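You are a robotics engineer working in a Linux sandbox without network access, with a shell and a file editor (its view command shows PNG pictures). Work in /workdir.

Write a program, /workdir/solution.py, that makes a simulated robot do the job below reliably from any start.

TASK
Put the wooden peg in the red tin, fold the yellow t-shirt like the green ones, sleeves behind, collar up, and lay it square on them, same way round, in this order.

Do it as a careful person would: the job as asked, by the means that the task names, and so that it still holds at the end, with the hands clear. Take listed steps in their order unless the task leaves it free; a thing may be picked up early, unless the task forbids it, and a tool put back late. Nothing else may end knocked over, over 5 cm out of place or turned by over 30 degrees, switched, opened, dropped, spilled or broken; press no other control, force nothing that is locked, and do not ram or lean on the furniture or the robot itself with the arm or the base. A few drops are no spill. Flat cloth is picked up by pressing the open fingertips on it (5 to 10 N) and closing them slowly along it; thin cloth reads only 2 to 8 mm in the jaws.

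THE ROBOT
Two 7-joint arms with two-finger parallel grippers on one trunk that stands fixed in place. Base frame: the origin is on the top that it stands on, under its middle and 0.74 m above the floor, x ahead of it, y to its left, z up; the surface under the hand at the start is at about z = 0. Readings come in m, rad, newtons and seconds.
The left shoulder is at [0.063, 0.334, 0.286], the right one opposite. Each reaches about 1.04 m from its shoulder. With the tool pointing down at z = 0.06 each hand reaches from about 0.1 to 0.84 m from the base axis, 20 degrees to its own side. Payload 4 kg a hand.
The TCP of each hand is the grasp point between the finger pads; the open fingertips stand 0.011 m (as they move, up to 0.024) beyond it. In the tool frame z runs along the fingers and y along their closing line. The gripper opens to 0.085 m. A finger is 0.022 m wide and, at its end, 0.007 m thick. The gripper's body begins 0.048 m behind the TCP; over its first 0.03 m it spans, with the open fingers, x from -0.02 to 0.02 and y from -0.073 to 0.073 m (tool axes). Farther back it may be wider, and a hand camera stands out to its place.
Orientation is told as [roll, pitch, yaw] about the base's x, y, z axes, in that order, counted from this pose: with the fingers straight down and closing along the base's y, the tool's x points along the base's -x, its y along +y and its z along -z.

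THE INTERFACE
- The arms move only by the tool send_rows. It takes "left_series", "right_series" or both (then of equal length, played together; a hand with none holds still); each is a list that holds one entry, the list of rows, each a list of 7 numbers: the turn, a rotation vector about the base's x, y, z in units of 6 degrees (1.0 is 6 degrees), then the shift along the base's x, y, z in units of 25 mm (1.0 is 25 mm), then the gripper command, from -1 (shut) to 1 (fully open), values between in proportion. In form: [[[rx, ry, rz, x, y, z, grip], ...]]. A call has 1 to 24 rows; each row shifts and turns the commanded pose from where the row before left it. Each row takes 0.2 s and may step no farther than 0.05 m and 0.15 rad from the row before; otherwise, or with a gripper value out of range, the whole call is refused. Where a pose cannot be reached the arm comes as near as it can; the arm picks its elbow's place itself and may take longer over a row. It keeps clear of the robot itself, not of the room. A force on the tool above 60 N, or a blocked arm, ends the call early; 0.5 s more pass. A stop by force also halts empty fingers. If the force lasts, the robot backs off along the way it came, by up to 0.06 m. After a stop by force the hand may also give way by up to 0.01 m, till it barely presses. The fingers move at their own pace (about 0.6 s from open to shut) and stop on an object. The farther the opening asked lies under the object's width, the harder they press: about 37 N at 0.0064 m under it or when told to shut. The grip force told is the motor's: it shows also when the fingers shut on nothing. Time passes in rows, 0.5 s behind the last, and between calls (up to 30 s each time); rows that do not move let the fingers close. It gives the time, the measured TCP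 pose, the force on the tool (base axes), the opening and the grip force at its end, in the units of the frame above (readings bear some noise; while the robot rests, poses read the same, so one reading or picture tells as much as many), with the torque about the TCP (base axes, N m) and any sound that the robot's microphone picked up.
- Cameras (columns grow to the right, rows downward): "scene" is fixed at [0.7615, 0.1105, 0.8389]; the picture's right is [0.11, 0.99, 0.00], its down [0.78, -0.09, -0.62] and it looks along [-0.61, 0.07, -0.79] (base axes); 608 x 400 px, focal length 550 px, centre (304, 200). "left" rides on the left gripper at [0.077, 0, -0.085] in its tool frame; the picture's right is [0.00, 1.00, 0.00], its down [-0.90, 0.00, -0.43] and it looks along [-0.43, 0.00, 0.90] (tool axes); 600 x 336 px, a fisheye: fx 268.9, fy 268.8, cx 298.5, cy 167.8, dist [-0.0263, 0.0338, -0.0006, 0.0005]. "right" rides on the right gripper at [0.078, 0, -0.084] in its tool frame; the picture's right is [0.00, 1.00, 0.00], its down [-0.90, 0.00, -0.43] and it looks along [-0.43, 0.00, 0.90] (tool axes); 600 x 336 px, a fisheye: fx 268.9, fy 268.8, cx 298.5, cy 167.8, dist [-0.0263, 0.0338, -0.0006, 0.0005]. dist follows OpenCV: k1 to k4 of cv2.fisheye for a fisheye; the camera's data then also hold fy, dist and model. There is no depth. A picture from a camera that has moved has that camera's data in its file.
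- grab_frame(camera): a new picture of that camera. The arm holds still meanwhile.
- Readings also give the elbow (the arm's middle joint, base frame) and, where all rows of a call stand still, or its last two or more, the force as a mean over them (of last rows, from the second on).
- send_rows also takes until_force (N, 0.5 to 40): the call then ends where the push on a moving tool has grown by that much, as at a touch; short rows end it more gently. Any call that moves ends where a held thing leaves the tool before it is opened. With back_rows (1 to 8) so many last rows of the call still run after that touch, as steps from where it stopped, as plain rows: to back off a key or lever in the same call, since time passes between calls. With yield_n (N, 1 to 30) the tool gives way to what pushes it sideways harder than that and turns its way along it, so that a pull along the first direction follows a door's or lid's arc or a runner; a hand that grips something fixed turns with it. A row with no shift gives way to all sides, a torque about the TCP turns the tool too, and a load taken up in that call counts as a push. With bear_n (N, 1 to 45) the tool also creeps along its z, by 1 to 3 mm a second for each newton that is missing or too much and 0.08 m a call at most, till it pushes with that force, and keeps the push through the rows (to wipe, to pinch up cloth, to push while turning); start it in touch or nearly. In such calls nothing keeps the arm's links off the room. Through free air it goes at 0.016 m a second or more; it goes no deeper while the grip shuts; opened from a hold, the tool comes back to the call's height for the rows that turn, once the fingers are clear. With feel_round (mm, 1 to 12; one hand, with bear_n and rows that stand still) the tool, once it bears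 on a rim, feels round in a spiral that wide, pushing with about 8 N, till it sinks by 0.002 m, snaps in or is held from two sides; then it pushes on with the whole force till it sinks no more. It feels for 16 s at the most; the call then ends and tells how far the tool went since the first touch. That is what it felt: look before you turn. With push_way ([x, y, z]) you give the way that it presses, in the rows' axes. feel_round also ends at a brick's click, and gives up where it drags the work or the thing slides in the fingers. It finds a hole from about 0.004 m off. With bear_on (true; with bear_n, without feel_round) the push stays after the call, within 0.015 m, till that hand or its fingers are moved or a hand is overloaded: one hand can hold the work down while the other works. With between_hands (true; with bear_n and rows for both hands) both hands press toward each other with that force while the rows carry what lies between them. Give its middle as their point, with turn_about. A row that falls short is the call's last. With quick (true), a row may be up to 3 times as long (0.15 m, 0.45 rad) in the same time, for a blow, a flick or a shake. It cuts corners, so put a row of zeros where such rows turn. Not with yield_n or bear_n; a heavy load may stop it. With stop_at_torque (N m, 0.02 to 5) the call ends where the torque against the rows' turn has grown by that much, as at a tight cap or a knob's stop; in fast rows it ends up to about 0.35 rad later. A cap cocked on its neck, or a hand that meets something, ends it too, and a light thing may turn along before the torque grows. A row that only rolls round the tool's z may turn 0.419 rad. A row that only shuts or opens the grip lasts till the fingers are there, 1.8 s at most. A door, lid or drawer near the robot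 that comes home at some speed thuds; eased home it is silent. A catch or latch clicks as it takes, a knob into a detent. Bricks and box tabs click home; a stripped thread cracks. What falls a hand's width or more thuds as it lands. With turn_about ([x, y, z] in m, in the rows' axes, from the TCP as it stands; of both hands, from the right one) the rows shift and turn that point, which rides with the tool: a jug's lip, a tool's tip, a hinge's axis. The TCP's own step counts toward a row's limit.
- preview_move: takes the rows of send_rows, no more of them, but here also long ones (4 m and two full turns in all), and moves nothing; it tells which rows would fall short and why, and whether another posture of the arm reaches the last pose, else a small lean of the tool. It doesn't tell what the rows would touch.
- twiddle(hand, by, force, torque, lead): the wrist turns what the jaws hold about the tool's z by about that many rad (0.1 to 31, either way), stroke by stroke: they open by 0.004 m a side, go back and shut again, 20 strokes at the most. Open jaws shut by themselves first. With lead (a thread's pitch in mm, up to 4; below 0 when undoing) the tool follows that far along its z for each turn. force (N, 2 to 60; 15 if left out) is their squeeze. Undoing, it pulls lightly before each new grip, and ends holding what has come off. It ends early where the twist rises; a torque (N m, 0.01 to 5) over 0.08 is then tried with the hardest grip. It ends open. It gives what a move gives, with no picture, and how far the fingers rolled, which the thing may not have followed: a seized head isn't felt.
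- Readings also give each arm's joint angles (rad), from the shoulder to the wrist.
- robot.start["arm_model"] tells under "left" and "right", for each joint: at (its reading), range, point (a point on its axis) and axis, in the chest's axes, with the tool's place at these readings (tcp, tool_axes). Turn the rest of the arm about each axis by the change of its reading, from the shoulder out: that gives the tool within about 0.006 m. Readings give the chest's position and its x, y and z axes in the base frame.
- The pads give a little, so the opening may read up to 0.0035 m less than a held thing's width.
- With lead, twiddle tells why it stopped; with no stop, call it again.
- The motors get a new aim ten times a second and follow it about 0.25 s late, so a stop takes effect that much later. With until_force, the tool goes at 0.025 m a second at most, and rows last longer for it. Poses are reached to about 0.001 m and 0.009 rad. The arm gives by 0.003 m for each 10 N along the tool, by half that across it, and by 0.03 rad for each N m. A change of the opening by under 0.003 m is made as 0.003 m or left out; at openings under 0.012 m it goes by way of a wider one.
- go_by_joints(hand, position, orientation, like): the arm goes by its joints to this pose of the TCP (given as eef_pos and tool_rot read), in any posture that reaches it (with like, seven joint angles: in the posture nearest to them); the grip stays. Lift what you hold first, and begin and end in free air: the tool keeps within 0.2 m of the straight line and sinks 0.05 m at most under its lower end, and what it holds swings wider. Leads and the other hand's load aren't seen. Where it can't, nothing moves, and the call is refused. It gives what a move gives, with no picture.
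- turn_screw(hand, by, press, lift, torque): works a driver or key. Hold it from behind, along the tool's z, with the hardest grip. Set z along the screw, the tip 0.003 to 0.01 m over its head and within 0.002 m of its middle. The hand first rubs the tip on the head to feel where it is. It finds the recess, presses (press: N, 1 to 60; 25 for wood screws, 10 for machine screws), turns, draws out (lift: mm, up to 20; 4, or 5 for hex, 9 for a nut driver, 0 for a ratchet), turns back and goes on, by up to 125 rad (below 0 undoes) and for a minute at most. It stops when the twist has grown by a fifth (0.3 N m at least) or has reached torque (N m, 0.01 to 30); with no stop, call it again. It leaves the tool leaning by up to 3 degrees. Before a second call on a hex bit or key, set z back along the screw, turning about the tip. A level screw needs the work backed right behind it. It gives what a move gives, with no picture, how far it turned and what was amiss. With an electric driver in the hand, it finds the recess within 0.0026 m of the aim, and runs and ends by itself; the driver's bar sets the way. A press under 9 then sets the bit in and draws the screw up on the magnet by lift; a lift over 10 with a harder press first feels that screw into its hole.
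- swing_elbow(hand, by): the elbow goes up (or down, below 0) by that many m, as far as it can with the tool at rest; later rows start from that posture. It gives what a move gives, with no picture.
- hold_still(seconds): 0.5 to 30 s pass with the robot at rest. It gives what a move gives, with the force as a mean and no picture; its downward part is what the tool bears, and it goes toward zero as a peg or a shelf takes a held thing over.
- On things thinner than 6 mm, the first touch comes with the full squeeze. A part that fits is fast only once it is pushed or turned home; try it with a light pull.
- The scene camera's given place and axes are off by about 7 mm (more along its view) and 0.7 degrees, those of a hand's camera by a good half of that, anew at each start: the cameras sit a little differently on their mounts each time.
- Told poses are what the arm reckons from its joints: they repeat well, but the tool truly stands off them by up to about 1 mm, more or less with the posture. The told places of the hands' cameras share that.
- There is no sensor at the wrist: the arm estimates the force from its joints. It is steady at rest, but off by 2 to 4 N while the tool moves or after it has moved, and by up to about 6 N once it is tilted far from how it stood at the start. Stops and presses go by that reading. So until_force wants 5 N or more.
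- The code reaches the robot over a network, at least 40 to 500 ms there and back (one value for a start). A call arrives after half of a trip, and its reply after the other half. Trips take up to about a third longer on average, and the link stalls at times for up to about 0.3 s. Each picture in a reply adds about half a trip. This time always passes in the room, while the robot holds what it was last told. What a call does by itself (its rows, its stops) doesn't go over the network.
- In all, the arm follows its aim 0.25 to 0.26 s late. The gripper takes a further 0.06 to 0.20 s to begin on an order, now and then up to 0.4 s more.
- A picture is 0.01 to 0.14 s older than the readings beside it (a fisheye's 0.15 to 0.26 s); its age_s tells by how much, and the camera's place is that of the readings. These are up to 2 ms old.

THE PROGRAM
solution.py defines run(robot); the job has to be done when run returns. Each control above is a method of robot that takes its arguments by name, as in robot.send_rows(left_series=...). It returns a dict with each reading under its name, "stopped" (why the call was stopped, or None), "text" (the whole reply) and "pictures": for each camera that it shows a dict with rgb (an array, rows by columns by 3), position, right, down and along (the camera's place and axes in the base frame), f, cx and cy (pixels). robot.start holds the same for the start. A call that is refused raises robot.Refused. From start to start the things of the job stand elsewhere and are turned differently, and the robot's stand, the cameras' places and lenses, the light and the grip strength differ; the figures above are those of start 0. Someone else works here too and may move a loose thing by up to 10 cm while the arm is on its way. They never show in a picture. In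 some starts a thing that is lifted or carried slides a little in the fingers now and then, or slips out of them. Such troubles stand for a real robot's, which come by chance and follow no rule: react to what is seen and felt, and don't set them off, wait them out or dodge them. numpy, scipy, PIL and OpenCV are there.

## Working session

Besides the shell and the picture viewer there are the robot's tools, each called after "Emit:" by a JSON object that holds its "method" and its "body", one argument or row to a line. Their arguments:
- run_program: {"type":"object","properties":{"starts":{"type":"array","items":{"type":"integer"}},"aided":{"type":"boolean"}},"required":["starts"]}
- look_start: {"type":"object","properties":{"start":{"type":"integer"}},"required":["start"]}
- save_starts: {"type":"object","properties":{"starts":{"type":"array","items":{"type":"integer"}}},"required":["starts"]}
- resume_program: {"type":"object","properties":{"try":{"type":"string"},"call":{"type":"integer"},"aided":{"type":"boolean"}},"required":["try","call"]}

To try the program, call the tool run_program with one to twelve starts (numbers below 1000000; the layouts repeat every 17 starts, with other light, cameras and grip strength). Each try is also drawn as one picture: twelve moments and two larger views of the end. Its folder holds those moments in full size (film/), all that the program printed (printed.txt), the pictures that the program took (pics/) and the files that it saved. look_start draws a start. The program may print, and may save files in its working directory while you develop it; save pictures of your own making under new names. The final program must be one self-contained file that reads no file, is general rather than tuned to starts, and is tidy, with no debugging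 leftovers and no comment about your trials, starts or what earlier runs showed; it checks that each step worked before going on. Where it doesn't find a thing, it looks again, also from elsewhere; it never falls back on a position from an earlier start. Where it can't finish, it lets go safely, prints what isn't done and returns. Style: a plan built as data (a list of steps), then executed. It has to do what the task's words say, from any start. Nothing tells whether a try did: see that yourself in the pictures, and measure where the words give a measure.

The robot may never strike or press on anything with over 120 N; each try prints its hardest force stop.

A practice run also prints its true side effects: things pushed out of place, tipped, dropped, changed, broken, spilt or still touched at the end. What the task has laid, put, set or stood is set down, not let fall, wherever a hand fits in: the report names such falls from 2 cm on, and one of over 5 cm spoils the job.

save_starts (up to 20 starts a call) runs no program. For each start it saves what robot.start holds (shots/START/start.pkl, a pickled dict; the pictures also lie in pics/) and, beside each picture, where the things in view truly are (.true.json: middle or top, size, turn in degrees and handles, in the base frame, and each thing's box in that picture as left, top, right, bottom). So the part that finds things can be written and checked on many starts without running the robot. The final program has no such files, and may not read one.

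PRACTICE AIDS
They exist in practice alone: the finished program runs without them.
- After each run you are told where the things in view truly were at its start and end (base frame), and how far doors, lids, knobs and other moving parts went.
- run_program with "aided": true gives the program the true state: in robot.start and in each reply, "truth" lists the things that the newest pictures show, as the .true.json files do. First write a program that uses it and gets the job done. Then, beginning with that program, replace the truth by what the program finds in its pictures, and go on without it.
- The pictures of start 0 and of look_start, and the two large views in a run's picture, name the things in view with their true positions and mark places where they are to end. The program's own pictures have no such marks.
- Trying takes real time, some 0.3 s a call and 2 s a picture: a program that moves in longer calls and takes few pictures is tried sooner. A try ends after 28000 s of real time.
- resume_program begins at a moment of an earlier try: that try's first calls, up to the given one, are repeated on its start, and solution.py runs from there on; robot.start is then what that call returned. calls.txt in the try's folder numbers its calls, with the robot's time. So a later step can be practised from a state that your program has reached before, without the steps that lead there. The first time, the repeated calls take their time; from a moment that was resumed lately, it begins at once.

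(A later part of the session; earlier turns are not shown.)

View /workdir/view/s.png

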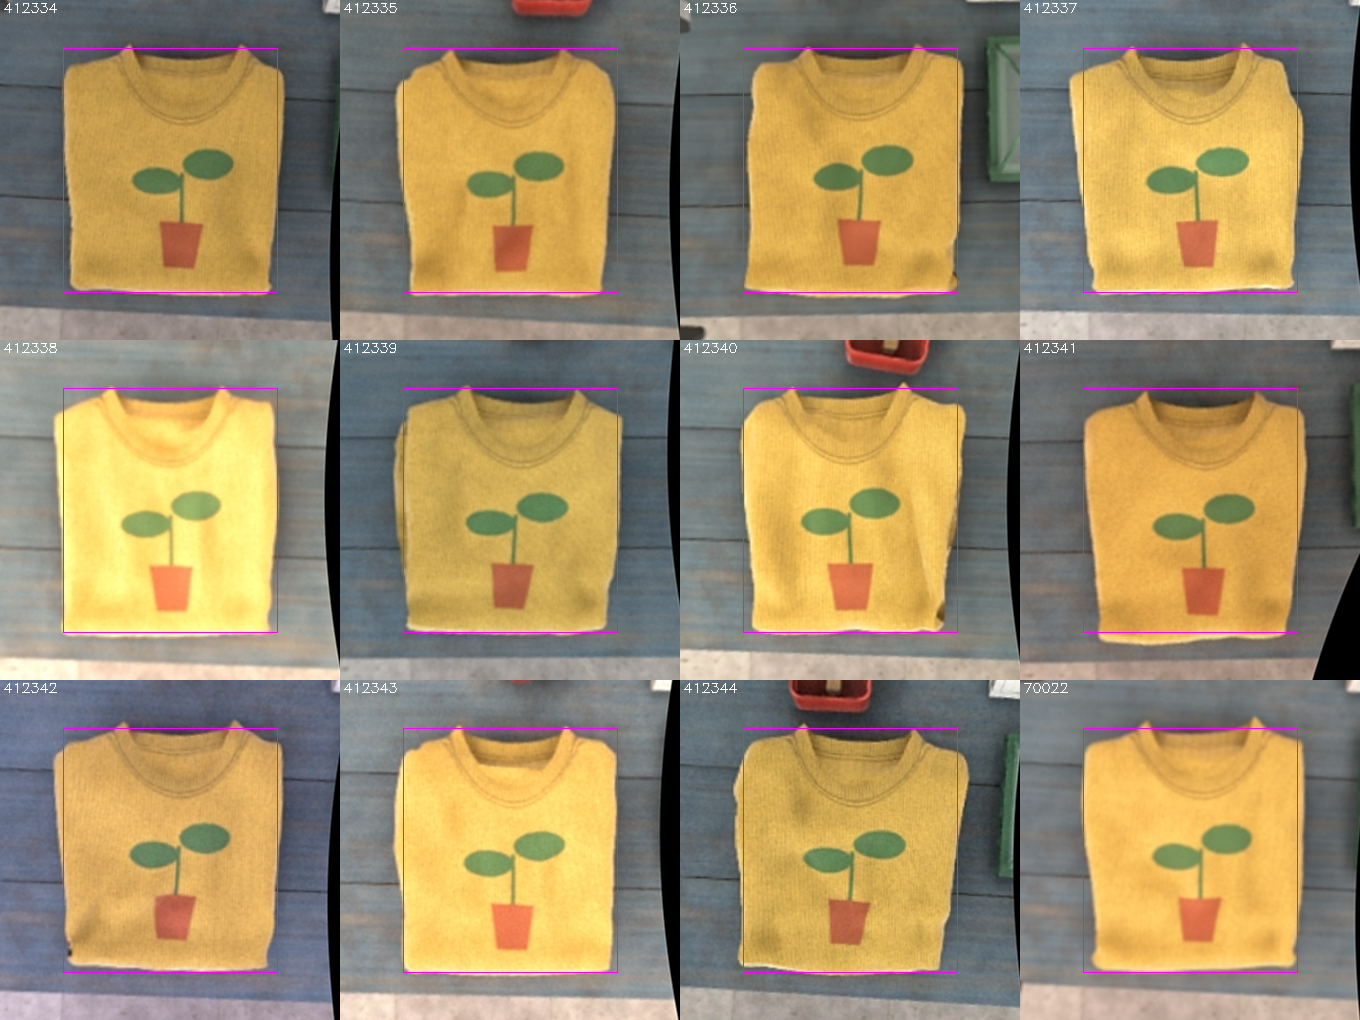

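Emit:
{"method": "run_program", "body": {
  "starts": [412345,412346,412347,412348,412349,412350,850010,850011,850012,850013,850014,850015]
}}

```text
start 412345: the program ran to its end; ended at 335 s after 133 calls; force stops 0; side effects: none; picture: runs/024_start412345/film.png
truly, at the start (base frame, m): wooden peg middle [0.262, 0.241, 0.008], turned -86.0 degrees; tin top [0.404, 0.341, 0.004], turned 39.0 degrees; yellow gardening t-shirt middle [0.192, -0.092, 0.011], its own corners (two of the hem, then the upper outer ends) [[0.446, -0.018, 0.004], [0.129, 0.127, 0.002], [0.105, -0.005, 0.001], [0.213, -0.259, 0.019]], the middle of its top edge [0.054, -0.194, 0.002], 62% lying open; red tin middle [0.404, 0.341, 0.02], turned 39.0 degrees; leaflet middle [0.644, 0.615, 0.133], turned 45.0 degrees; folded green t-shirt middle [0.573, 0.142, 0.031], turned 46.0 degrees; folded green t-shirt middle [0.572, 0.138, 0.01], turned 43.0 degrees; case roof middle [0.742, 0.403, 0.045], turned 45.0 degrees
truly, at the end (base frame, m): wooden peg middle [0.405, 0.343, 0.012], turned -51.0 degrees; tin top [0.403, 0.339, 0.004], turned 39.0 degrees; yellow gardening t-shirt middle [0.579, 0.135, 0.054], its own corners (two of the hem, then the upper outer ends) [[0.476, 0.186, 0.047], [0.547, 0.258, 0.047], [0.528, 0.163, 0.052], [0.56, 0.179, 0.046]], the middle of its top edge [0.501, 0.221, 0.044], 27% lying open; folded green t-shirt middle [0.573, 0.142, 0.031], turned 46.0 degrees; folded green t-shirt middle [0.572, 0.138, 0.01], turned 43.0 degrees; red tin middle [0.402, 0.339, 0.02], turned 39.0 degrees
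Done: the peg is in the tin and the t-shirt lies folded on the pile.

start 412346: the program ran to its end; ended at 346 s after 136 calls; force stops 0; side effects: none; picture: runs/024_start412346/film.png
truly, at the start (base frame, m): wooden peg middle [0.251, 0.223, 0.008], turned -113.0 degrees; tin top [0.381, 0.392, 0.004], turned 6.0 degrees; yellow gardening t-shirt middle [0.211, -0.104, 0.011], its own corners (two of the hem, then the upper outer ends) [[0.472, -0.063, 0.004], [0.176, 0.121, 0.002], [0.135, -0.006, 0.001], [0.21, -0.273, 0.019]], the middle of its top edge [0.06, -0.188, 0.002], 62% lying open; red tin middle [0.381, 0.392, 0.02], turned 6.0 degrees; folded green t-shirt middle [0.534, 0.174, 0.031], turned 44.0 degrees; folded green t-shirt middle [0.535, 0.17, 0.01], turned 42.0 degrees; leaflet middle [0.609, 0.65, 0.133], turned 45.0 degrees; case roof middle [0.707, 0.439, 0.045], turned 45.0 degrees
truly, at the end (base frame, m): wooden peg middle [0.381, 0.395, 0.012], turned -84.0 degrees; tin top [0.379, 0.391, 0.004], turned 6.0 degrees; yellow gardening t-shirt middle [0.536, 0.167, 0.054], its own corners (two of the hem, then the upper outer ends) [[0.441, 0.221, 0.049], [0.516, 0.293, 0.043], [0.491, 0.208, 0.054], [0.51, 0.204, 0.047]], the middle of its top edge [0.456, 0.258, 0.043], 27% lying open; folded green t-shirt middle [0.534, 0.174, 0.031], turned 44.0 degrees; folded green t-shirt middle [0.535, 0.17, 0.01], turned 42.0 degrees; red tin middle [0.379, 0.391, 0.02], turned 6.0 degrees
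Done: the peg is in the tin and the t-shirt lies folded on the pile.

start 412347: the program ran to its end; ended at 324 s after 132 calls; force stops 0; side effects: none; picture: runs/024_start412347/film.png
truly, at the start (base frame, m): wooden peg middle [0.248, 0.255, 0.008], turned -51.0 degrees; tin top [0.405, 0.381, 0.004], turned 39.0 degrees; yellow gardening t-shirt middle [0.19, -0.06, 0.011], its own corners (two of the hem, then the upper outer ends) [[0.443, 0.017, 0.004], [0.124, 0.158, 0.002], [0.102, 0.026, 0.001], [0.213, -0.227, 0.019]], the middle of its top edge [0.053, -0.164, 0.002], 62% lying open; red tin middle [0.405, 0.381, 0.02], turned 39.0 degrees; leaflet middle [0.609, 0.65, 0.133], turned 45.0 degrees; folded green t-shirt middle [0.534, 0.173, 0.031], turned 45.0 degrees; case roof middle [0.707, 0.439, 0.045], turned 45.0 degrees; folded green t-shirt middle [0.534, 0.169, 0.01], turned 43.0 degrees
truly, at the end (base frame, m): wooden peg middle [0.408, 0.386, 0.012], turned -52.0 degrees; tin top [0.403, 0.379, 0.004], turned 39.0 degrees; yellow gardening t-shirt middle [0.54, 0.165, 0.054], its own corners (two of the hem, then the upper outer ends) [[0.465, 0.219, 0.055], [0.491, 0.279, 0.046], [0.524, 0.202, 0.054], [0.518, 0.177, 0.058]], the middle of its top edge [0.46, 0.259, 0.043], 29% lying open; folded green t-shirt middle [0.534, 0.173, 0.031], turned 45.0 degrees; folded green t-shirt middle [0.534, 0.169, 0.01], turned 43.0 degrees; red tin middle [0.403, 0.379, 0.02], turned 39.0 degrees
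Done: the peg is in the tin and the t-shirt lies folded on the pile.

start 412348: the program ran to its end; ended at 336 s after 149 calls; force stops 0; side effects: none; picture: runs/024_start412348/film.png
truly, at the start (base frame, m): wooden peg middle [0.167, 0.266, 0.008], turned 91.0 degrees; tin top [0.34, 0.381, 0.004], turned 38.0 degrees; yellow gardening t-shirt middle [0.198, -0.066, 0.011], its own corners (two of the hem, then the upper outer ends) [[0.457, -0.012, 0.004], [0.152, 0.156, 0.002], [0.118, 0.027, 0.001], [0.206, -0.235, 0.019]], the middle of its top edge [0.052, -0.158, 0.002], 62% lying open; leaflet middle [0.609, 0.65, 0.133], turned 45.0 degrees; folded green t-shirt middle [0.519, 0.15, 0.031], turned 46.0 degrees; case roof middle [0.707, 0.438, 0.045], turned 45.0 degrees; folded green t-shirt middle [0.519, 0.146, 0.01], turned 43.0 degrees; red tin middle [0.34, 0.381, 0.02], turned 38.0 degrees
truly, at the end (base frame, m): wooden peg middle [0.342, 0.386, 0.012], turned 129.0 degrees; tin top [0.34, 0.381, 0.004], turned 38.0 degrees; yellow gardening t-shirt middle [0.521, 0.144, 0.054], its own corners (two of the hem, then the upper outer ends) [[0.403, 0.179, 0.046], [0.484, 0.26, 0.047], [0.47, 0.172, 0.05], [0.492, 0.175, 0.046]], the middle of its top edge [0.436, 0.238, 0.042], 28% lying open; folded green t-shirt middle [0.519, 0.15, 0.031], turned 46.0 degrees; folded green t-shirt middle [0.519, 0.146, 0.01], turned 43.0 degrees
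Trying to put the peg in the tin: a move ended early: stopped in row 10 (right hand): the held thing left the tool; the commanded pose is now the measured one.
Done: the peg is in the tin and the t-shirt lies folded on the pile.

start 412349: the program ran to its end; ended at 335 s after 148 calls; force stops 0; side effects: none; picture: runs/024_start412349/film.png
truly, at the start (base frame, m): wooden peg middle [0.26, 0.233, 0.008], turned 117.0 degrees; tin top [0.351, 0.301, 0.004], turned 14.0 degrees; yellow gardening t-shirt middle [0.216, -0.11, 0.011], its own corners (two of the hem, then the upper outer ends) [[0.476, -0.059, 0.004], [0.173, 0.114, 0.002], [0.137, -0.015, 0.001], [0.221, -0.279, 0.019]], the middle of its top edge [0.069, -0.199, 0.002], 62% lying open; leaflet middle [0.609, 0.579, 0.133], turned 45.0 degrees; case roof middle [0.707, 0.368, 0.045], turned 45.0 degrees; red tin middle [0.351, 0.301, 0.02], turned 14.0 degrees; pothos cutting middle [0.781, 0.237, 0.052], turned 45.0 degrees; folded green t-shirt middle [0.529, 0.109, 0.031], turned 46.0 degrees; mint cutting middle [0.859, 0.315, 0.056], turned 45.0 degrees; folded green t-shirt middle [0.529, 0.104, 0.01], turned 44.0 degrees; cuttings case base middle [0.898, 0.545, 0.075], turned 45.0 degrees
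truly, at the end (base frame, m): wooden peg middle [0.348, 0.302, 0.012], turned 104.0 degrees; tin top [0.351, 0.301, 0.004], turned 14.0 degrees; yellow gardening t-shirt middle [0.533, 0.101, 0.054], its own corners (two of the hem, then the upper outer ends) [[0.426, 0.148, 0.047], [0.484, 0.21, 0.048], [0.493, 0.113, 0.062], [0.488, 0.117, 0.046]], the middle of its top edge [0.45, 0.19, 0.043], 28% lying open; folded green t-shirt middle [0.529, 0.109, 0.031], turned 46.0 degrees; folded green t-shirt middle [0.529, 0.104, 0.01], turned 44.0 degrees; red tin middle [0.351, 0.301, 0.02], turned 14.0 degrees
Trying to put the peg in the tin: the peg is not in the fingers.
Done: the peg is in the tin and the t-shirt lies folded on the pile.

start 412350: the program ran to its end; ended at 340 s after 132 calls; force stops 0; side effects: none; picture: runs/024_start412350/film.png
truly, at the start (base frame, m): wooden peg middle [0.163, 0.245, 0.008], turned -58.0 degrees; tin top [0.411, 0.342, 0.004], turned 47.0 degrees; yellow gardening t-shirt middle [0.217, -0.1, 0.011], its own corners (two of the hem, then the upper outer ends) [[0.479, -0.133, 0.004], [0.246, 0.126, 0.002], [0.171, 0.015, 0.001], [0.17, -0.262, 0.019]], the middle of its top edge [0.049, -0.139, 0.002], 62% lying open; leaflet middle [0.644, 0.615, 0.133], turned 45.0 degrees; red tin middle [0.411, 0.342, 0.02], turned 47.0 degrees; folded green t-shirt middle [0.564, 0.137, 0.031], turned 50.0 degrees; folded green t-shirt middle [0.559, 0.133, 0.01], turned 47.0 degrees; case roof middle [0.742, 0.403, 0.045], turned 45.0 degrees
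truly, at the end (base frame, m): wooden peg middle [0.412, 0.348, 0.012], turned -45.0 degrees; tin top [0.411, 0.342, 0.004], turned 47.0 degrees; yellow gardening t-shirt middle [0.569, 0.128, 0.053], its own corners (two of the hem, then the upper outer ends) [[0.462, 0.168, 0.05], [0.516, 0.251, 0.047], [0.519, 0.14, 0.059], [0.534, 0.144, 0.047]], the middle of its top edge [0.481, 0.213, 0.043], 28% lying open; folded green t-shirt middle [0.564, 0.137, 0.031], turned 50.0 degrees; folded green t-shirt middle [0.559, 0.133, 0.01], turned 47.0 degrees; red tin middle [0.411, 0.342, 0.02], turned 47.0 degrees
Done: the peg is in the tin and the t-shirt lies folded on the pile.

start 850010: the program ran to its end; ended at 313 s after 133 calls; force stops 0; side effects: none; picture: runs/024_start850010/film.png
truly, at the start (base frame, m): wooden peg middle [0.262, 0.241, 0.008], turned -86.0 degrees; tin top [0.404, 0.341, 0.004], turned 39.0 degrees; yellow gardening t-shirt middle [0.192, -0.092, 0.011], its own corners (two of the hem, then the upper outer ends) [[0.446, -0.018, 0.004], [0.129, 0.127, 0.002], [0.105, -0.005, 0.001], [0.213, -0.259, 0.019]], the middle of its top edge [0.054, -0.194, 0.002], 62% lying open; leaflet middle [0.644, 0.615, 0.133], turned 45.0 degrees; red tin middle [0.404, 0.341, 0.02], turned 39.0 degrees; case roof middle [0.742, 0.403, 0.045], turned 45.0 degrees; folded green t-shirt middle [0.573, 0.142, 0.031], turned 46.0 degrees; folded green t-shirt middle [0.572, 0.138, 0.01], turned 43.0 degrees; pothos cutting middle [0.817, 0.273, 0.052], turned 45.0 degrees
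truly, at the end (base frame, m): wooden peg middle [0.408, 0.343, 0.012], turned -50.0 degrees; tin top [0.404, 0.341, 0.004], turned 39.0 degrees; yellow gardening t-shirt middle [0.574, 0.137, 0.054], its own corners (two of the hem, then the upper outer ends) [[0.456, 0.167, 0.046], [0.535, 0.246, 0.05], [0.525, 0.164, 0.047], [0.547, 0.175, 0.049]], the middle of its top edge [0.492, 0.229, 0.042], 28% lying open; folded green t-shirt middle [0.573, 0.142, 0.031], turned 46.0 degrees; folded green t-shirt middle [0.572, 0.138, 0.01], turned 43.0 degrees; red tin middle [0.404, 0.341, 0.02], turned 39.0 degrees
Done: the peg is in the tin and the t-shirt lies folded on the pile.

start 850011: the program ran to its end; ended at 328 s after 132 calls; force stops 0; side effects: none; picture: runs/024_start850011/film.png
truly, at the start (base frame, m): wooden peg middle [0.251, 0.223, 0.008], turned -113.0 degrees; tin top [0.381, 0.392, 0.004], turned 6.0 degrees; yellow gardening t-shirt middle [0.211, -0.104, 0.011], its own corners (two of the hem, then the upper outer ends) [[0.472, -0.063, 0.004], [0.176, 0.121, 0.002], [0.135, -0.006, 0.001], [0.21, -0.273, 0.019]], the middle of its top edge [0.06, -0.188, 0.002], 62% lying open; leaflet middle [0.609, 0.65, 0.133], turned 45.0 degrees; red tin middle [0.381, 0.392, 0.02], turned 6.0 degrees; folded green t-shirt middle [0.534, 0.174, 0.031], turned 44.0 degrees; folded green t-shirt middle [0.535, 0.17, 0.01], turned 42.0 degrees; case roof middle [0.707, 0.439, 0.045], turned 45.0 degrees
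truly, at the end (base frame, m): wooden peg middle [0.382, 0.395, 0.012], turned -84.0 degrees; tin top [0.376, 0.391, 0.004], turned 6.0 degrees; yellow gardening t-shirt middle [0.539, 0.17, 0.054], its own corners (two of the hem, then the upper outer ends) [[0.441, 0.219, 0.046], [0.498, 0.279, 0.053], [0.498, 0.197, 0.058], [0.508, 0.195, 0.046]], the middle of its top edge [0.456, 0.257, 0.043], 28% lying open; folded green t-shirt middle [0.534, 0.174, 0.031], turned 44.0 degrees; folded green t-shirt middle [0.535, 0.17, 0.01], turned 42.0 degrees; red tin middle [0.376, 0.391, 0.02], turned 6.0 degrees
Done: the peg is in the tin and the t-shirt lies folded on the pile.

start 850012: the program ran to its end; ended at 370 s after 131 calls; force stops 0; side effects: none; picture: runs/024_start850012/film.png
truly, at the start (base frame, m): wooden peg middle [0.248, 0.255, 0.008], turned -51.0 degrees; tin top [0.405, 0.381, 0.004], turned 39.0 degrees; yellow gardening t-shirt middle [0.19, -0.06, 0.011], its own corners (two of the hem, then the upper outer ends) [[0.443, 0.017, 0.004], [0.124, 0.158, 0.002], [0.102, 0.026, 0.001], [0.213, -0.227, 0.019]], the middle of its top edge [0.053, -0.164, 0.002], 62% lying open; red tin middle [0.405, 0.381, 0.02], turned 39.0 degrees; folded green t-shirt middle [0.534, 0.173, 0.031], turned 45.0 degrees; folded green t-shirt middle [0.534, 0.169, 0.01], turned 43.0 degrees; leaflet middle [0.609, 0.65, 0.133], turned 45.0 degrees
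truly, at the end (base frame, m): wooden peg middle [0.408, 0.383, 0.012], turned -51.0 degrees; tin top [0.401, 0.376, 0.004], turned 38.0 degrees; yellow gardening t-shirt middle [0.541, 0.168, 0.054], its own corners (two of the hem, then the upper outer ends) [[0.435, 0.221, 0.048], [0.502, 0.269, 0.052], [0.478, 0.2, 0.056], [0.52, 0.208, 0.047]], the middle of its top edge [0.453, 0.255, 0.044], 28% lying open; folded green t-shirt middle [0.534, 0.173, 0.031], turned 45.0 degrees; folded green t-shirt middle [0.534, 0.169, 0.01], turned 43.0 degrees; red tin middle [0.401, 0.376, 0.02], turned 38.0 degrees
Done: the peg is in the tin and the t-shirt lies folded on the pile.

start 850013: the program ran to its end; ended at 368 s after 159 calls; force stops 0; side effects: none; picture: runs/024_start850013/film.png
truly, at the start (base frame, m): wooden peg middle [0.167, 0.266, 0.008], turned 91.0 degrees; tin top [0.34, 0.381, 0.004], turned 38.0 degrees; yellow gardening t-shirt middle [0.198, -0.066, 0.011], its own corners (two of the hem, then the upper outer ends) [[0.457, -0.012, 0.004], [0.152, 0.156, 0.002], [0.118, 0.027, 0.001], [0.206, -0.235, 0.019]], the middle of its top edge [0.052, -0.158, 0.002], 62% lying open; folded green t-shirt middle [0.519, 0.15, 0.031], turned 46.0 degrees; folded green t-shirt middle [0.519, 0.146, 0.01], turned 43.0 degrees; red tin middle [0.34, 0.381, 0.02], turned 38.0 degrees; leaflet middle [0.609, 0.65, 0.133], turned 45.0 degrees; case roof middle [0.707, 0.438, 0.045], turned 45.0 degrees
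truly, at the end (base frame, m): wooden peg middle [0.341, 0.385, 0.012], turned 128.0 degrees; tin top [0.34, 0.381, 0.004], turned 38.0 degrees; yellow gardening t-shirt middle [0.518, 0.144, 0.054], its own corners (two of the hem, then the upper outer ends) [[0.402, 0.177, 0.048], [0.481, 0.245, 0.054], [0.461, 0.165, 0.052], [0.498, 0.178, 0.047]], the middle of its top edge [0.432, 0.232, 0.041], 28% lying open; folded green t-shirt middle [0.519, 0.15, 0.031], turned 46.0 degrees; folded green t-shirt middle [0.519, 0.146, 0.01], turned 43.0 degrees
Trying to put the peg in the tin: the peg is not in the fingers.
Done: the peg is in the tin and the t-shirt lies folded on the pile.

start 850014: the program ran to its end; ended at 320 s after 132 calls; force stops 0; side effects: none; picture: runs/024_start850014/film.png
truly, at the start (base frame, m): wooden peg middle [0.26, 0.233, 0.008], turned 117.0 degrees; tin top [0.351, 0.301, 0.004], turned 14.0 degrees; yellow gardening t-shirt middle [0.216, -0.11, 0.011], its own corners (two of the hem, then the upper outer ends) [[0.476, -0.059, 0.004], [0.173, 0.114, 0.002], [0.137, -0.015, 0.001], [0.221, -0.279, 0.019]], the middle of its top edge [0.069, -0.199, 0.002], 62% lying open; case roof middle [0.707, 0.368, 0.045], turned 45.0 degrees; red tin middle [0.351, 0.301, 0.02], turned 14.0 degrees; folded green t-shirt middle [0.529, 0.109, 0.031], turned 46.0 degrees; leaflet middle [0.609, 0.579, 0.133], turned 45.0 degrees; folded green t-shirt middle [0.529, 0.104, 0.01], turned 44.0 degrees; pothos cutting middle [0.781, 0.237, 0.052], turned 45.0 degrees; mint cutting middle [0.859, 0.315, 0.056], turned 45.0 degrees
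truly, at the end (base frame, m): wooden peg middle [0.35, 0.301, 0.012], turned 104.0 degrees; tin top [0.351, 0.301, 0.004], turned 14.0 degrees; yellow gardening t-shirt middle [0.533, 0.099, 0.055], its own corners (two of the hem, then the upper outer ends) [[0.423, 0.143, 0.049], [0.488, 0.185, 0.063], [0.471, 0.126, 0.056], [0.522, 0.145, 0.06]], the middle of its top edge [0.448, 0.188, 0.043], 27% lying open; folded green t-shirt middle [0.529, 0.109, 0.031], turned 46.0 degrees; folded green t-shirt middle [0.529, 0.104, 0.01], turned 44.0 degrees; red tin middle [0.351, 0.301, 0.02], turned 14.0 degrees
Done: the peg is in the tin and the t-shirt lies folded on the pile.

start 850015: the program ran to its end; ended at 337 s after 132 calls; force stops 0; side effects: none; picture: runs/024_start850015/film.png
truly, at the start (base frame, m): wooden peg middle [0.163, 0.245, 0.008], turned -58.0 degrees; tin top [0.411, 0.342, 0.004], turned 47.0 degrees; yellow gardening t-shirt middle [0.217, -0.1, 0.011], its own corners (two of the hem, then the upper outer ends) [[0.479, -0.133, 0.004], [0.246, 0.126, 0.002], [0.171, 0.015, 0.001], [0.17, -0.262, 0.019]], the middle of its top edge [0.049, -0.139, 0.002], 62% lying open; red tin middle [0.411, 0.342, 0.02], turned 47.0 degrees; folded green t-shirt middle [0.564, 0.137, 0.031], turned 50.0 degrees; folded green t-shirt middle [0.559, 0.133, 0.01], turned 47.0 degrees; leaflet middle [0.644, 0.614, 0.133], turned 45.0 degrees; case roof middle [0.742, 0.403, 0.045], turned 45.0 degrees
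truly, at the end (base frame, m): wooden peg middle [0.413, 0.35, 0.012], turned -43.0 degrees; tin top [0.411, 0.342, 0.004], turned 47.0 degrees; yellow gardening t-shirt middle [0.571, 0.133, 0.054], its own corners (two of the hem, then the upper outer ends) [[0.46, 0.171, 0.046], [0.524, 0.241, 0.045], [0.52, 0.178, 0.054], [0.549, 0.147, 0.056]], the middle of its top edge [0.48, 0.212, 0.043], 27% lying open; folded green t-shirt middle [0.564, 0.137, 0.031], turned 50.0 degrees; folded green t-shirt middle [0.559, 0.133, 0.01], turned 47.0 degrees; red tin middle [0.411, 0.342, 0.02], turned 47.0 degrees
Done: the peg is in the tin and the t-shirt lies folded on the pile.
```

```bash
cd /workdir; cmp solution.py /tmp/solution_023.py && echo same; python3 dev/judge.py 024 | cut -c1-160
```

```text
same
412345 past edges(collar,fold,l,r) mm [-3, -1, 4, -1] size diff [-4, 3] turn 0.5 collar aside 4 full 0.89 mount 0.014
412346 past edges(collar,fold,l,r) mm [4, -2, 6, -4] size diff [2, 2] turn -0.0 collar aside -1 full 0.89 mount 0.006
412347 past edges(collar,fold,l,r) mm [2, 2, 4, 1] size diff [4, 5] turn 0.1 collar aside 8 full 0.90 mount 0.005
412348 past edges(collar,fold,l,r) mm [5, -5, 2, 1] size diff [0, 3] turn 0.2 collar aside 5 full 0.90 mount 0.004
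412349 past edges(collar,fold,l,r) mm [-1, -3, 2, -5] size diff [-4, -3] turn -0.3 collar aside 2 full 0.91 mount 0.011
412350 past edges(collar,fold,l,r) mm [0, 2, -2, 1] size diff [2, -1] turn -1.4 collar aside 6 full 0.91 mount 0.005
850010 past edges(collar,fold,l,r) mm [4, -6, 6, 2] size diff [-2, 8] turn -0.8 collar aside 5 full 0.89 mount 0.003
850011 past edges(collar,fold,l,r) mm [3, -5, 2, 9] size diff [-2, 11] turn -1.8 collar aside 1 full 0.89 mount 0.011
850012 past edges(collar,fold,l,r) mm [3, 2, -1, 4] size diff [5, 3] turn -0.6 collar aside 2 full 0.89 mount 0.005
850013 past edges(collar,fold,l,r) mm [7, -6, 7, -1] size diff [1, 6] turn -0.3 collar aside -3 full 0.89 mount 0.005
850014 past edges(collar,fold,l,r) mm [0, -3, -1, -4] size diff [-3, -5] turn 1.0 collar aside 0 full 0.91 mount 0.006
850015 past edges(collar,fold,l,r) mm [-2, 1, 0, 6] size diff [-1, 6] turn 0.0 collar aside 4 full 0.88 mount 0.007
```

View /workdir/view/s.png

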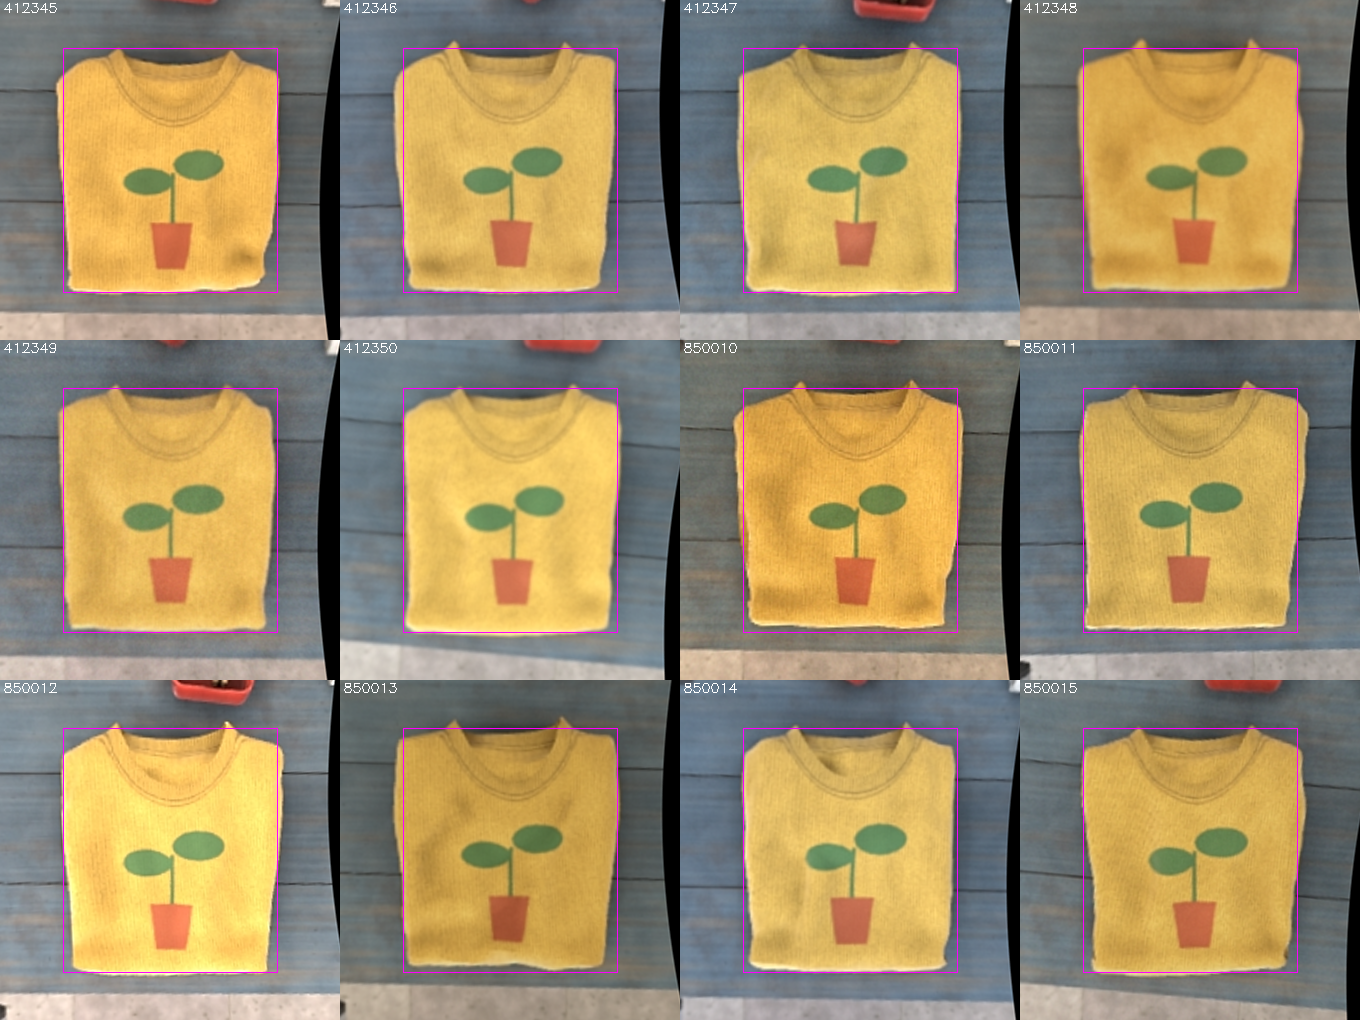

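```bash
cd /workdir; ls; ls tries 2>/dev/null | tail -30; cat dev/judge.py | head -60
```

```text
dev
pics
runs
shots
solution.py
src
start0
view
import sys,json,os; sys.path.insert(0,'/workdir/dev')
from res import *
PILE={0:(0.517,0.162,48),1:(0.568,0.207,44),2:(0.537,0.174,46),3:(0.496,0.148,47),4:(0.524,0.17,45),5:(0.525,0.164,47),6:(0.351,0.319,89),7:(0.569,0.145,47),8:(0.548,0.187,46),9:(0.553,0.199,48),10:(0.573,0.142,46),11:(0.535,0.174,44),12:(0.534,0.173,45),13:(0.519,0.15,46),14:(0.529,0.109,46)}
if os.path.exists('/workdir/dev/piles.json'): PILE.update({int(k):v for k,v in json.load(open('/workdir/dev/piles.json')).items()})
def disk(d):
    out=[]
    for f in sorted(glob.glob(f'/workdir/runs/{d}/pics/*_right.json')):
        p={k:(np.array(v) if k in('position','right','down','along') else v) for k,v in json.load(open(f)).items()}
        p['rgb']=np.array(Image.open(f[:-4]+'png').convert('RGB')); p['opening']=0.085; out.append(p)
    return out
def one(d):
    P=disk(d); P=[p for p in P if abs(p['position'][2]-0.55)<0.05 or p is not P[0]]; L=lens(d,P)
    x,y,a=PILE[int(d.split('start')[1])%17]; F=G['Frame'](np.array([x,y,0.]),G['compass'](np.radians(a-90)))
    b=G['find_cloth'](G['Chart'](L,[P[-1]],0.056))
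    im=crop(L,P[-1],0.056,F.origin,F.axis).copy(); cv2.rectangle(im,(170-107,170-122),(170+107,170+122),(255,0,255),1)
    if b is None: return im,d[9:],'no cloth'
    ah,si=F.measure(b.outline); sq=G['square_up'](b,F)[0]; c=G['find_collar'](b.chart,b)
    e=np.round(1000*np.array([-ah.min()-.122,ah.max()-.122,-si.min()-.1075,si.max()-.1075])).astype(int)
    return im,d[9:],f"past edges(collar,fold,l,r) mm {e.tolist()} size diff {[int(e[0]+e[1]),int(e[2]+e[3])]} turn {np.degrees(G['near_angle'](G['bearing'](sq.axis)-G['bearing'](F.axis))):.1f} collar aside {c and round(1000*F.measure(c.origin)[1])} full {b.fullness:.2f} mount {np.abs(L.mount).max():.3f}"
if __name__=='__main__':
    from multiprocessing import Pool
    ds=sorted(x.split('/')[-1] for a in sys.argv[1:] for x in glob.glob(f'/workdir/runs/{a}*'))
    R=Pool(2).map(one,ds)
    for r in R: print(r[1],r[2])
    save([r[0] for r in R],4,[r[1] for r in R])
```

```bash
cd /workdir; for d in runs/023* runs/024*; do echo "== $d: $(tr '\n' '|' < $d/printed.txt | cut -c1-420)"; done; ls runs/024*412348; grep -nE "open\(|np\.load|imread|truth|pickle|start [0-9]" solution.py
```

```text
== runs/023_start412334: Done: the peg is in the tin and the t-shirt lies folded on the pile.|
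== runs/023_start412335: Done: the peg is in the tin and the t-shirt lies folded on the pile.|
== runs/023_start412336: Done: the peg is in the tin and the t-shirt lies folded on the pile.|
== runs/023_start412337: Done: the peg is in the tin and the t-shirt lies folded on the pile.|
== runs/023_start412338: Done: the peg is in the tin and the t-shirt lies folded on the pile.|
== runs/023_start412339: Done: the peg is in the tin and the t-shirt lies folded on the pile.|
== runs/023_start412340: Done: the peg is in the tin and the t-shirt lies folded on the pile.|
== runs/023_start412341: Done: the peg is in the tin and the t-shirt lies folded on the pile.|
== runs/023_start412342: Done: the peg is in the tin and the t-shirt lies folded on the pile.|
== runs/023_start412343: Done: the peg is in the tin and the t-shirt lies folded on the pile.|
== runs/023_start412344: Done: the peg is in the tin and the t-shirt lies folded on the pile.|
== runs/023_start70022: Done: the peg is in the tin and the t-shirt lies folded on the pile.|
== runs/024_start412345: Done: the peg is in the tin and the t-shirt lies folded on the pile.|
== runs/024_start412346: Done: the peg is in the tin and the t-shirt lies folded on the pile.|
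== runs/024_start412347: Done: the peg is in the tin and the t-shirt lies folded on the pile.|
== runs/024_start412348: Trying to put the peg in the tin: a move ended early: stopped in row 10 (right hand): the held thing left the tool; the commanded pose is now the measured one.|Done: the peg is in the tin and the t-shirt lies folded on the pile.|
== runs/024_start412349: Trying to put the peg in the tin: the peg is not in the fingers.|Done: the peg is in the tin and the t-shirt lies folded on the pile.|
== runs/024_start412350: Done: the peg is in the tin and the t-shirt lies folded on the pile.|
== runs/024_start850010: Done: the peg is in the tin and the t-shirt lies folded on the pile.|
== runs/024_start850011: Done: the peg is in the tin and the t-shirt lies folded on the pile.|
== runs/024_start850012: Done: the peg is in the tin and the t-shirt lies folded on the pile.|
== runs/024_start850013: Trying to put the peg in the tin: the peg is not in the fingers.|Done: the peg is in the tin and the t-shirt lies folded on the pile.|
== runs/024_start850014: Done: the peg is in the tin and the t-shirt lies folded on the pile.|
== runs/024_start850015: Done: the peg is in the tin and the t-shirt lies folded on the pile.|
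calls.txt
film
film.png
lens.pkl
pics
printed.txt
solution.py
```

```bash
cd /workdir; grep -n -B22 -A12 "the peg is not in the fingers" solution.py; for s in 412349 850013; do echo == $s; head -45 runs/024_start$s/calls.txt | cut -c1-220; done
```

```text
861-                            here.way_to(beside.above(0.18), 3) + [beside, ready, take]))
862-    return [way for _, way in sorted(options, key=lambda option: option[0])]
863-
864-
865-def take_peg(job, peg, tin):
866-    """Look again from close by, then grasp and lift the peg.  Returns the lean of the grasp."""
867-    arms = job.arms
868-    *way, take = arms.open_way(EYE, ways_to_peg(job, peg, tin))
869-    arms.move({EYE: way}, may_roll=True)
870-    seen = job.note(find_peg, [job.picture()], PEG_LEVEL)
871-    same = seen is not None and np.linalg.norm(seen.middle - peg.middle) < 0.015 and abs(seen.axis @ peg.axis) > 0.98
872-    if not job.trusts(peg, same):
873-        raise Trouble("a close look did not show the peg where it was seen")
874-    if same:
875-        take = replace(take, tip=at(seen.middle, take.tip[2]),
876-                       heading=near_angle(bearing(seen.axis), take.heading, np.pi))
877-    arms.opening[EYE] = 0.05
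878-    arms.move({EYE: [take.shifted(0.05 * UP)]}, may_roll=True)
879-    arms.glide({EYE: [take]}, 0.1, may_roll=True, until_force=10)
880-    arms.jaws([EYE], 0.0)
881-    arms.move({EYE: [arms.pose(EYE).shifted((CARRY_HEIGHT + 0.003) * UP)]}, 0.1, may_roll=True)
882-    if not holds_peg(job):
883:        raise Trouble("the peg is not in the fingers")
884-    return take.lean
885-
886-
887-def bring_peg(job, tin, lean):
888-    """Carry the peg over the tin at an even, low height.  Returns the pose to set it down in."""
889-    arms = job.arms
890-    start = arms.aloof(EYE, arms.pose(EYE))
891-    puts = sorted(put_poses(job, tin, lean), key=lambda put: effort(job, put) + 0.02 * abs(put.heading - start.heading))
892-    *way, put = arms.open_way(EYE, [[start, *start.way_to(put.shifted(CARRY_HEIGHT * UP)), put] for put in puts])
893-    try:
894-        arms.move({EYE: way}, 0.15, may_roll=True)
895-    finally:
== 412349
1 8.1 s go_by_joints
2 8.9 s send_rows
3 11.0 s go_by_joints
4 11.0 s grab_frame
5 22.2 s go_by_joints
6 22.3 s grab_frame
7 25.7 s go_by_joints
8 25.8 s grab_frame
9 29.9 s go_by_joints
10 29.9 s grab_frame
11 34.1 s go_by_joints
12 35.7 s go_by_joints
13 35.8 s grab_frame
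14 46.4 s send_rows
15 52.3 s go_by_joints
16 53.8 s go_by_joints
17 53.8 s grab_frame
18 55.9 s go_by_joints
19 55.9 s grab_frame
20 56.2 s preview_move
21 59.4 s send_rows
22 59.4 s grab_frame
23 60.9 s send_rows
24 63.4 s send_rows
25 64.8 s send_rows
26 65.9 s send_rows
27 67.1 s send_rows
28 68.6 s send_rows
29 69.8 s send_rows
30 72.7 s go_by_joints
31 74.2 s go_by_joints
32 74.2 s grab_frame
33 76.0 s go_by_joints
34 76.1 s grab_frame
35 77.6 s go_by_joints
36 77.6 s grab_frame
37 78.0 s preview_move
38 80.8 s send_rows
39 80.8 s grab_frame
40 82.2 s send_rows
41 84.8 s send_rows
42 86.2 s send_rows
43 87.3 s send_rows
44 87.4 s preview_move
45 89.5 s send_rows
== 850013
1 8.5 s go_by_joints
2 9.3 s send_rows
3 12.2 s go_by_joints
4 12.3 s grab_frame
5 23.7 s go_by_joints
6 23.8 s grab_frame
7 27.4 s go_by_joints
8 27.6 s grab_frame
9 31.9 s go_by_joints
10 32.0 s grab_frame
11 36.4 s go_by_joints
12 38.1 s go_by_joints
13 38.2 s grab_frame
14 49.8 s send_rows
15 55.8 s go_by_joints
16 57.4 s go_by_joints
17 57.6 s grab_frame
18 59.0 s send_rows
19 61.4 s go_by_joints
20 63.0 s go_by_joints
21 63.1 s grab_frame
22 63.6 s preview_move
23 65.8 s send_rows
24 66.0 s grab_frame
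25 67.6 s send_rows
26 70.3 s send_rows
27 71.8 s send_rows
28 73.0 s send_rows
29 74.3 s send_rows
30 76.1 s send_rows
31 77.4 s send_rows
32 79.5 s go_by_joints
33 81.2 s go_by_joints
34 81.3 s grab_frame
35 82.8 s send_rows
36 85.1 s go_by_joints
37 86.7 s go_by_joints
38 86.9 s grab_frame
39 88.3 s send_rows
40 92.4 s go_by_joints
41 93.8 s send_rows
42 94.7 s send_rows
43 94.9 s grab_frame
44 99.7 s go_by_joints
45 101.2 s go_by_joints
```

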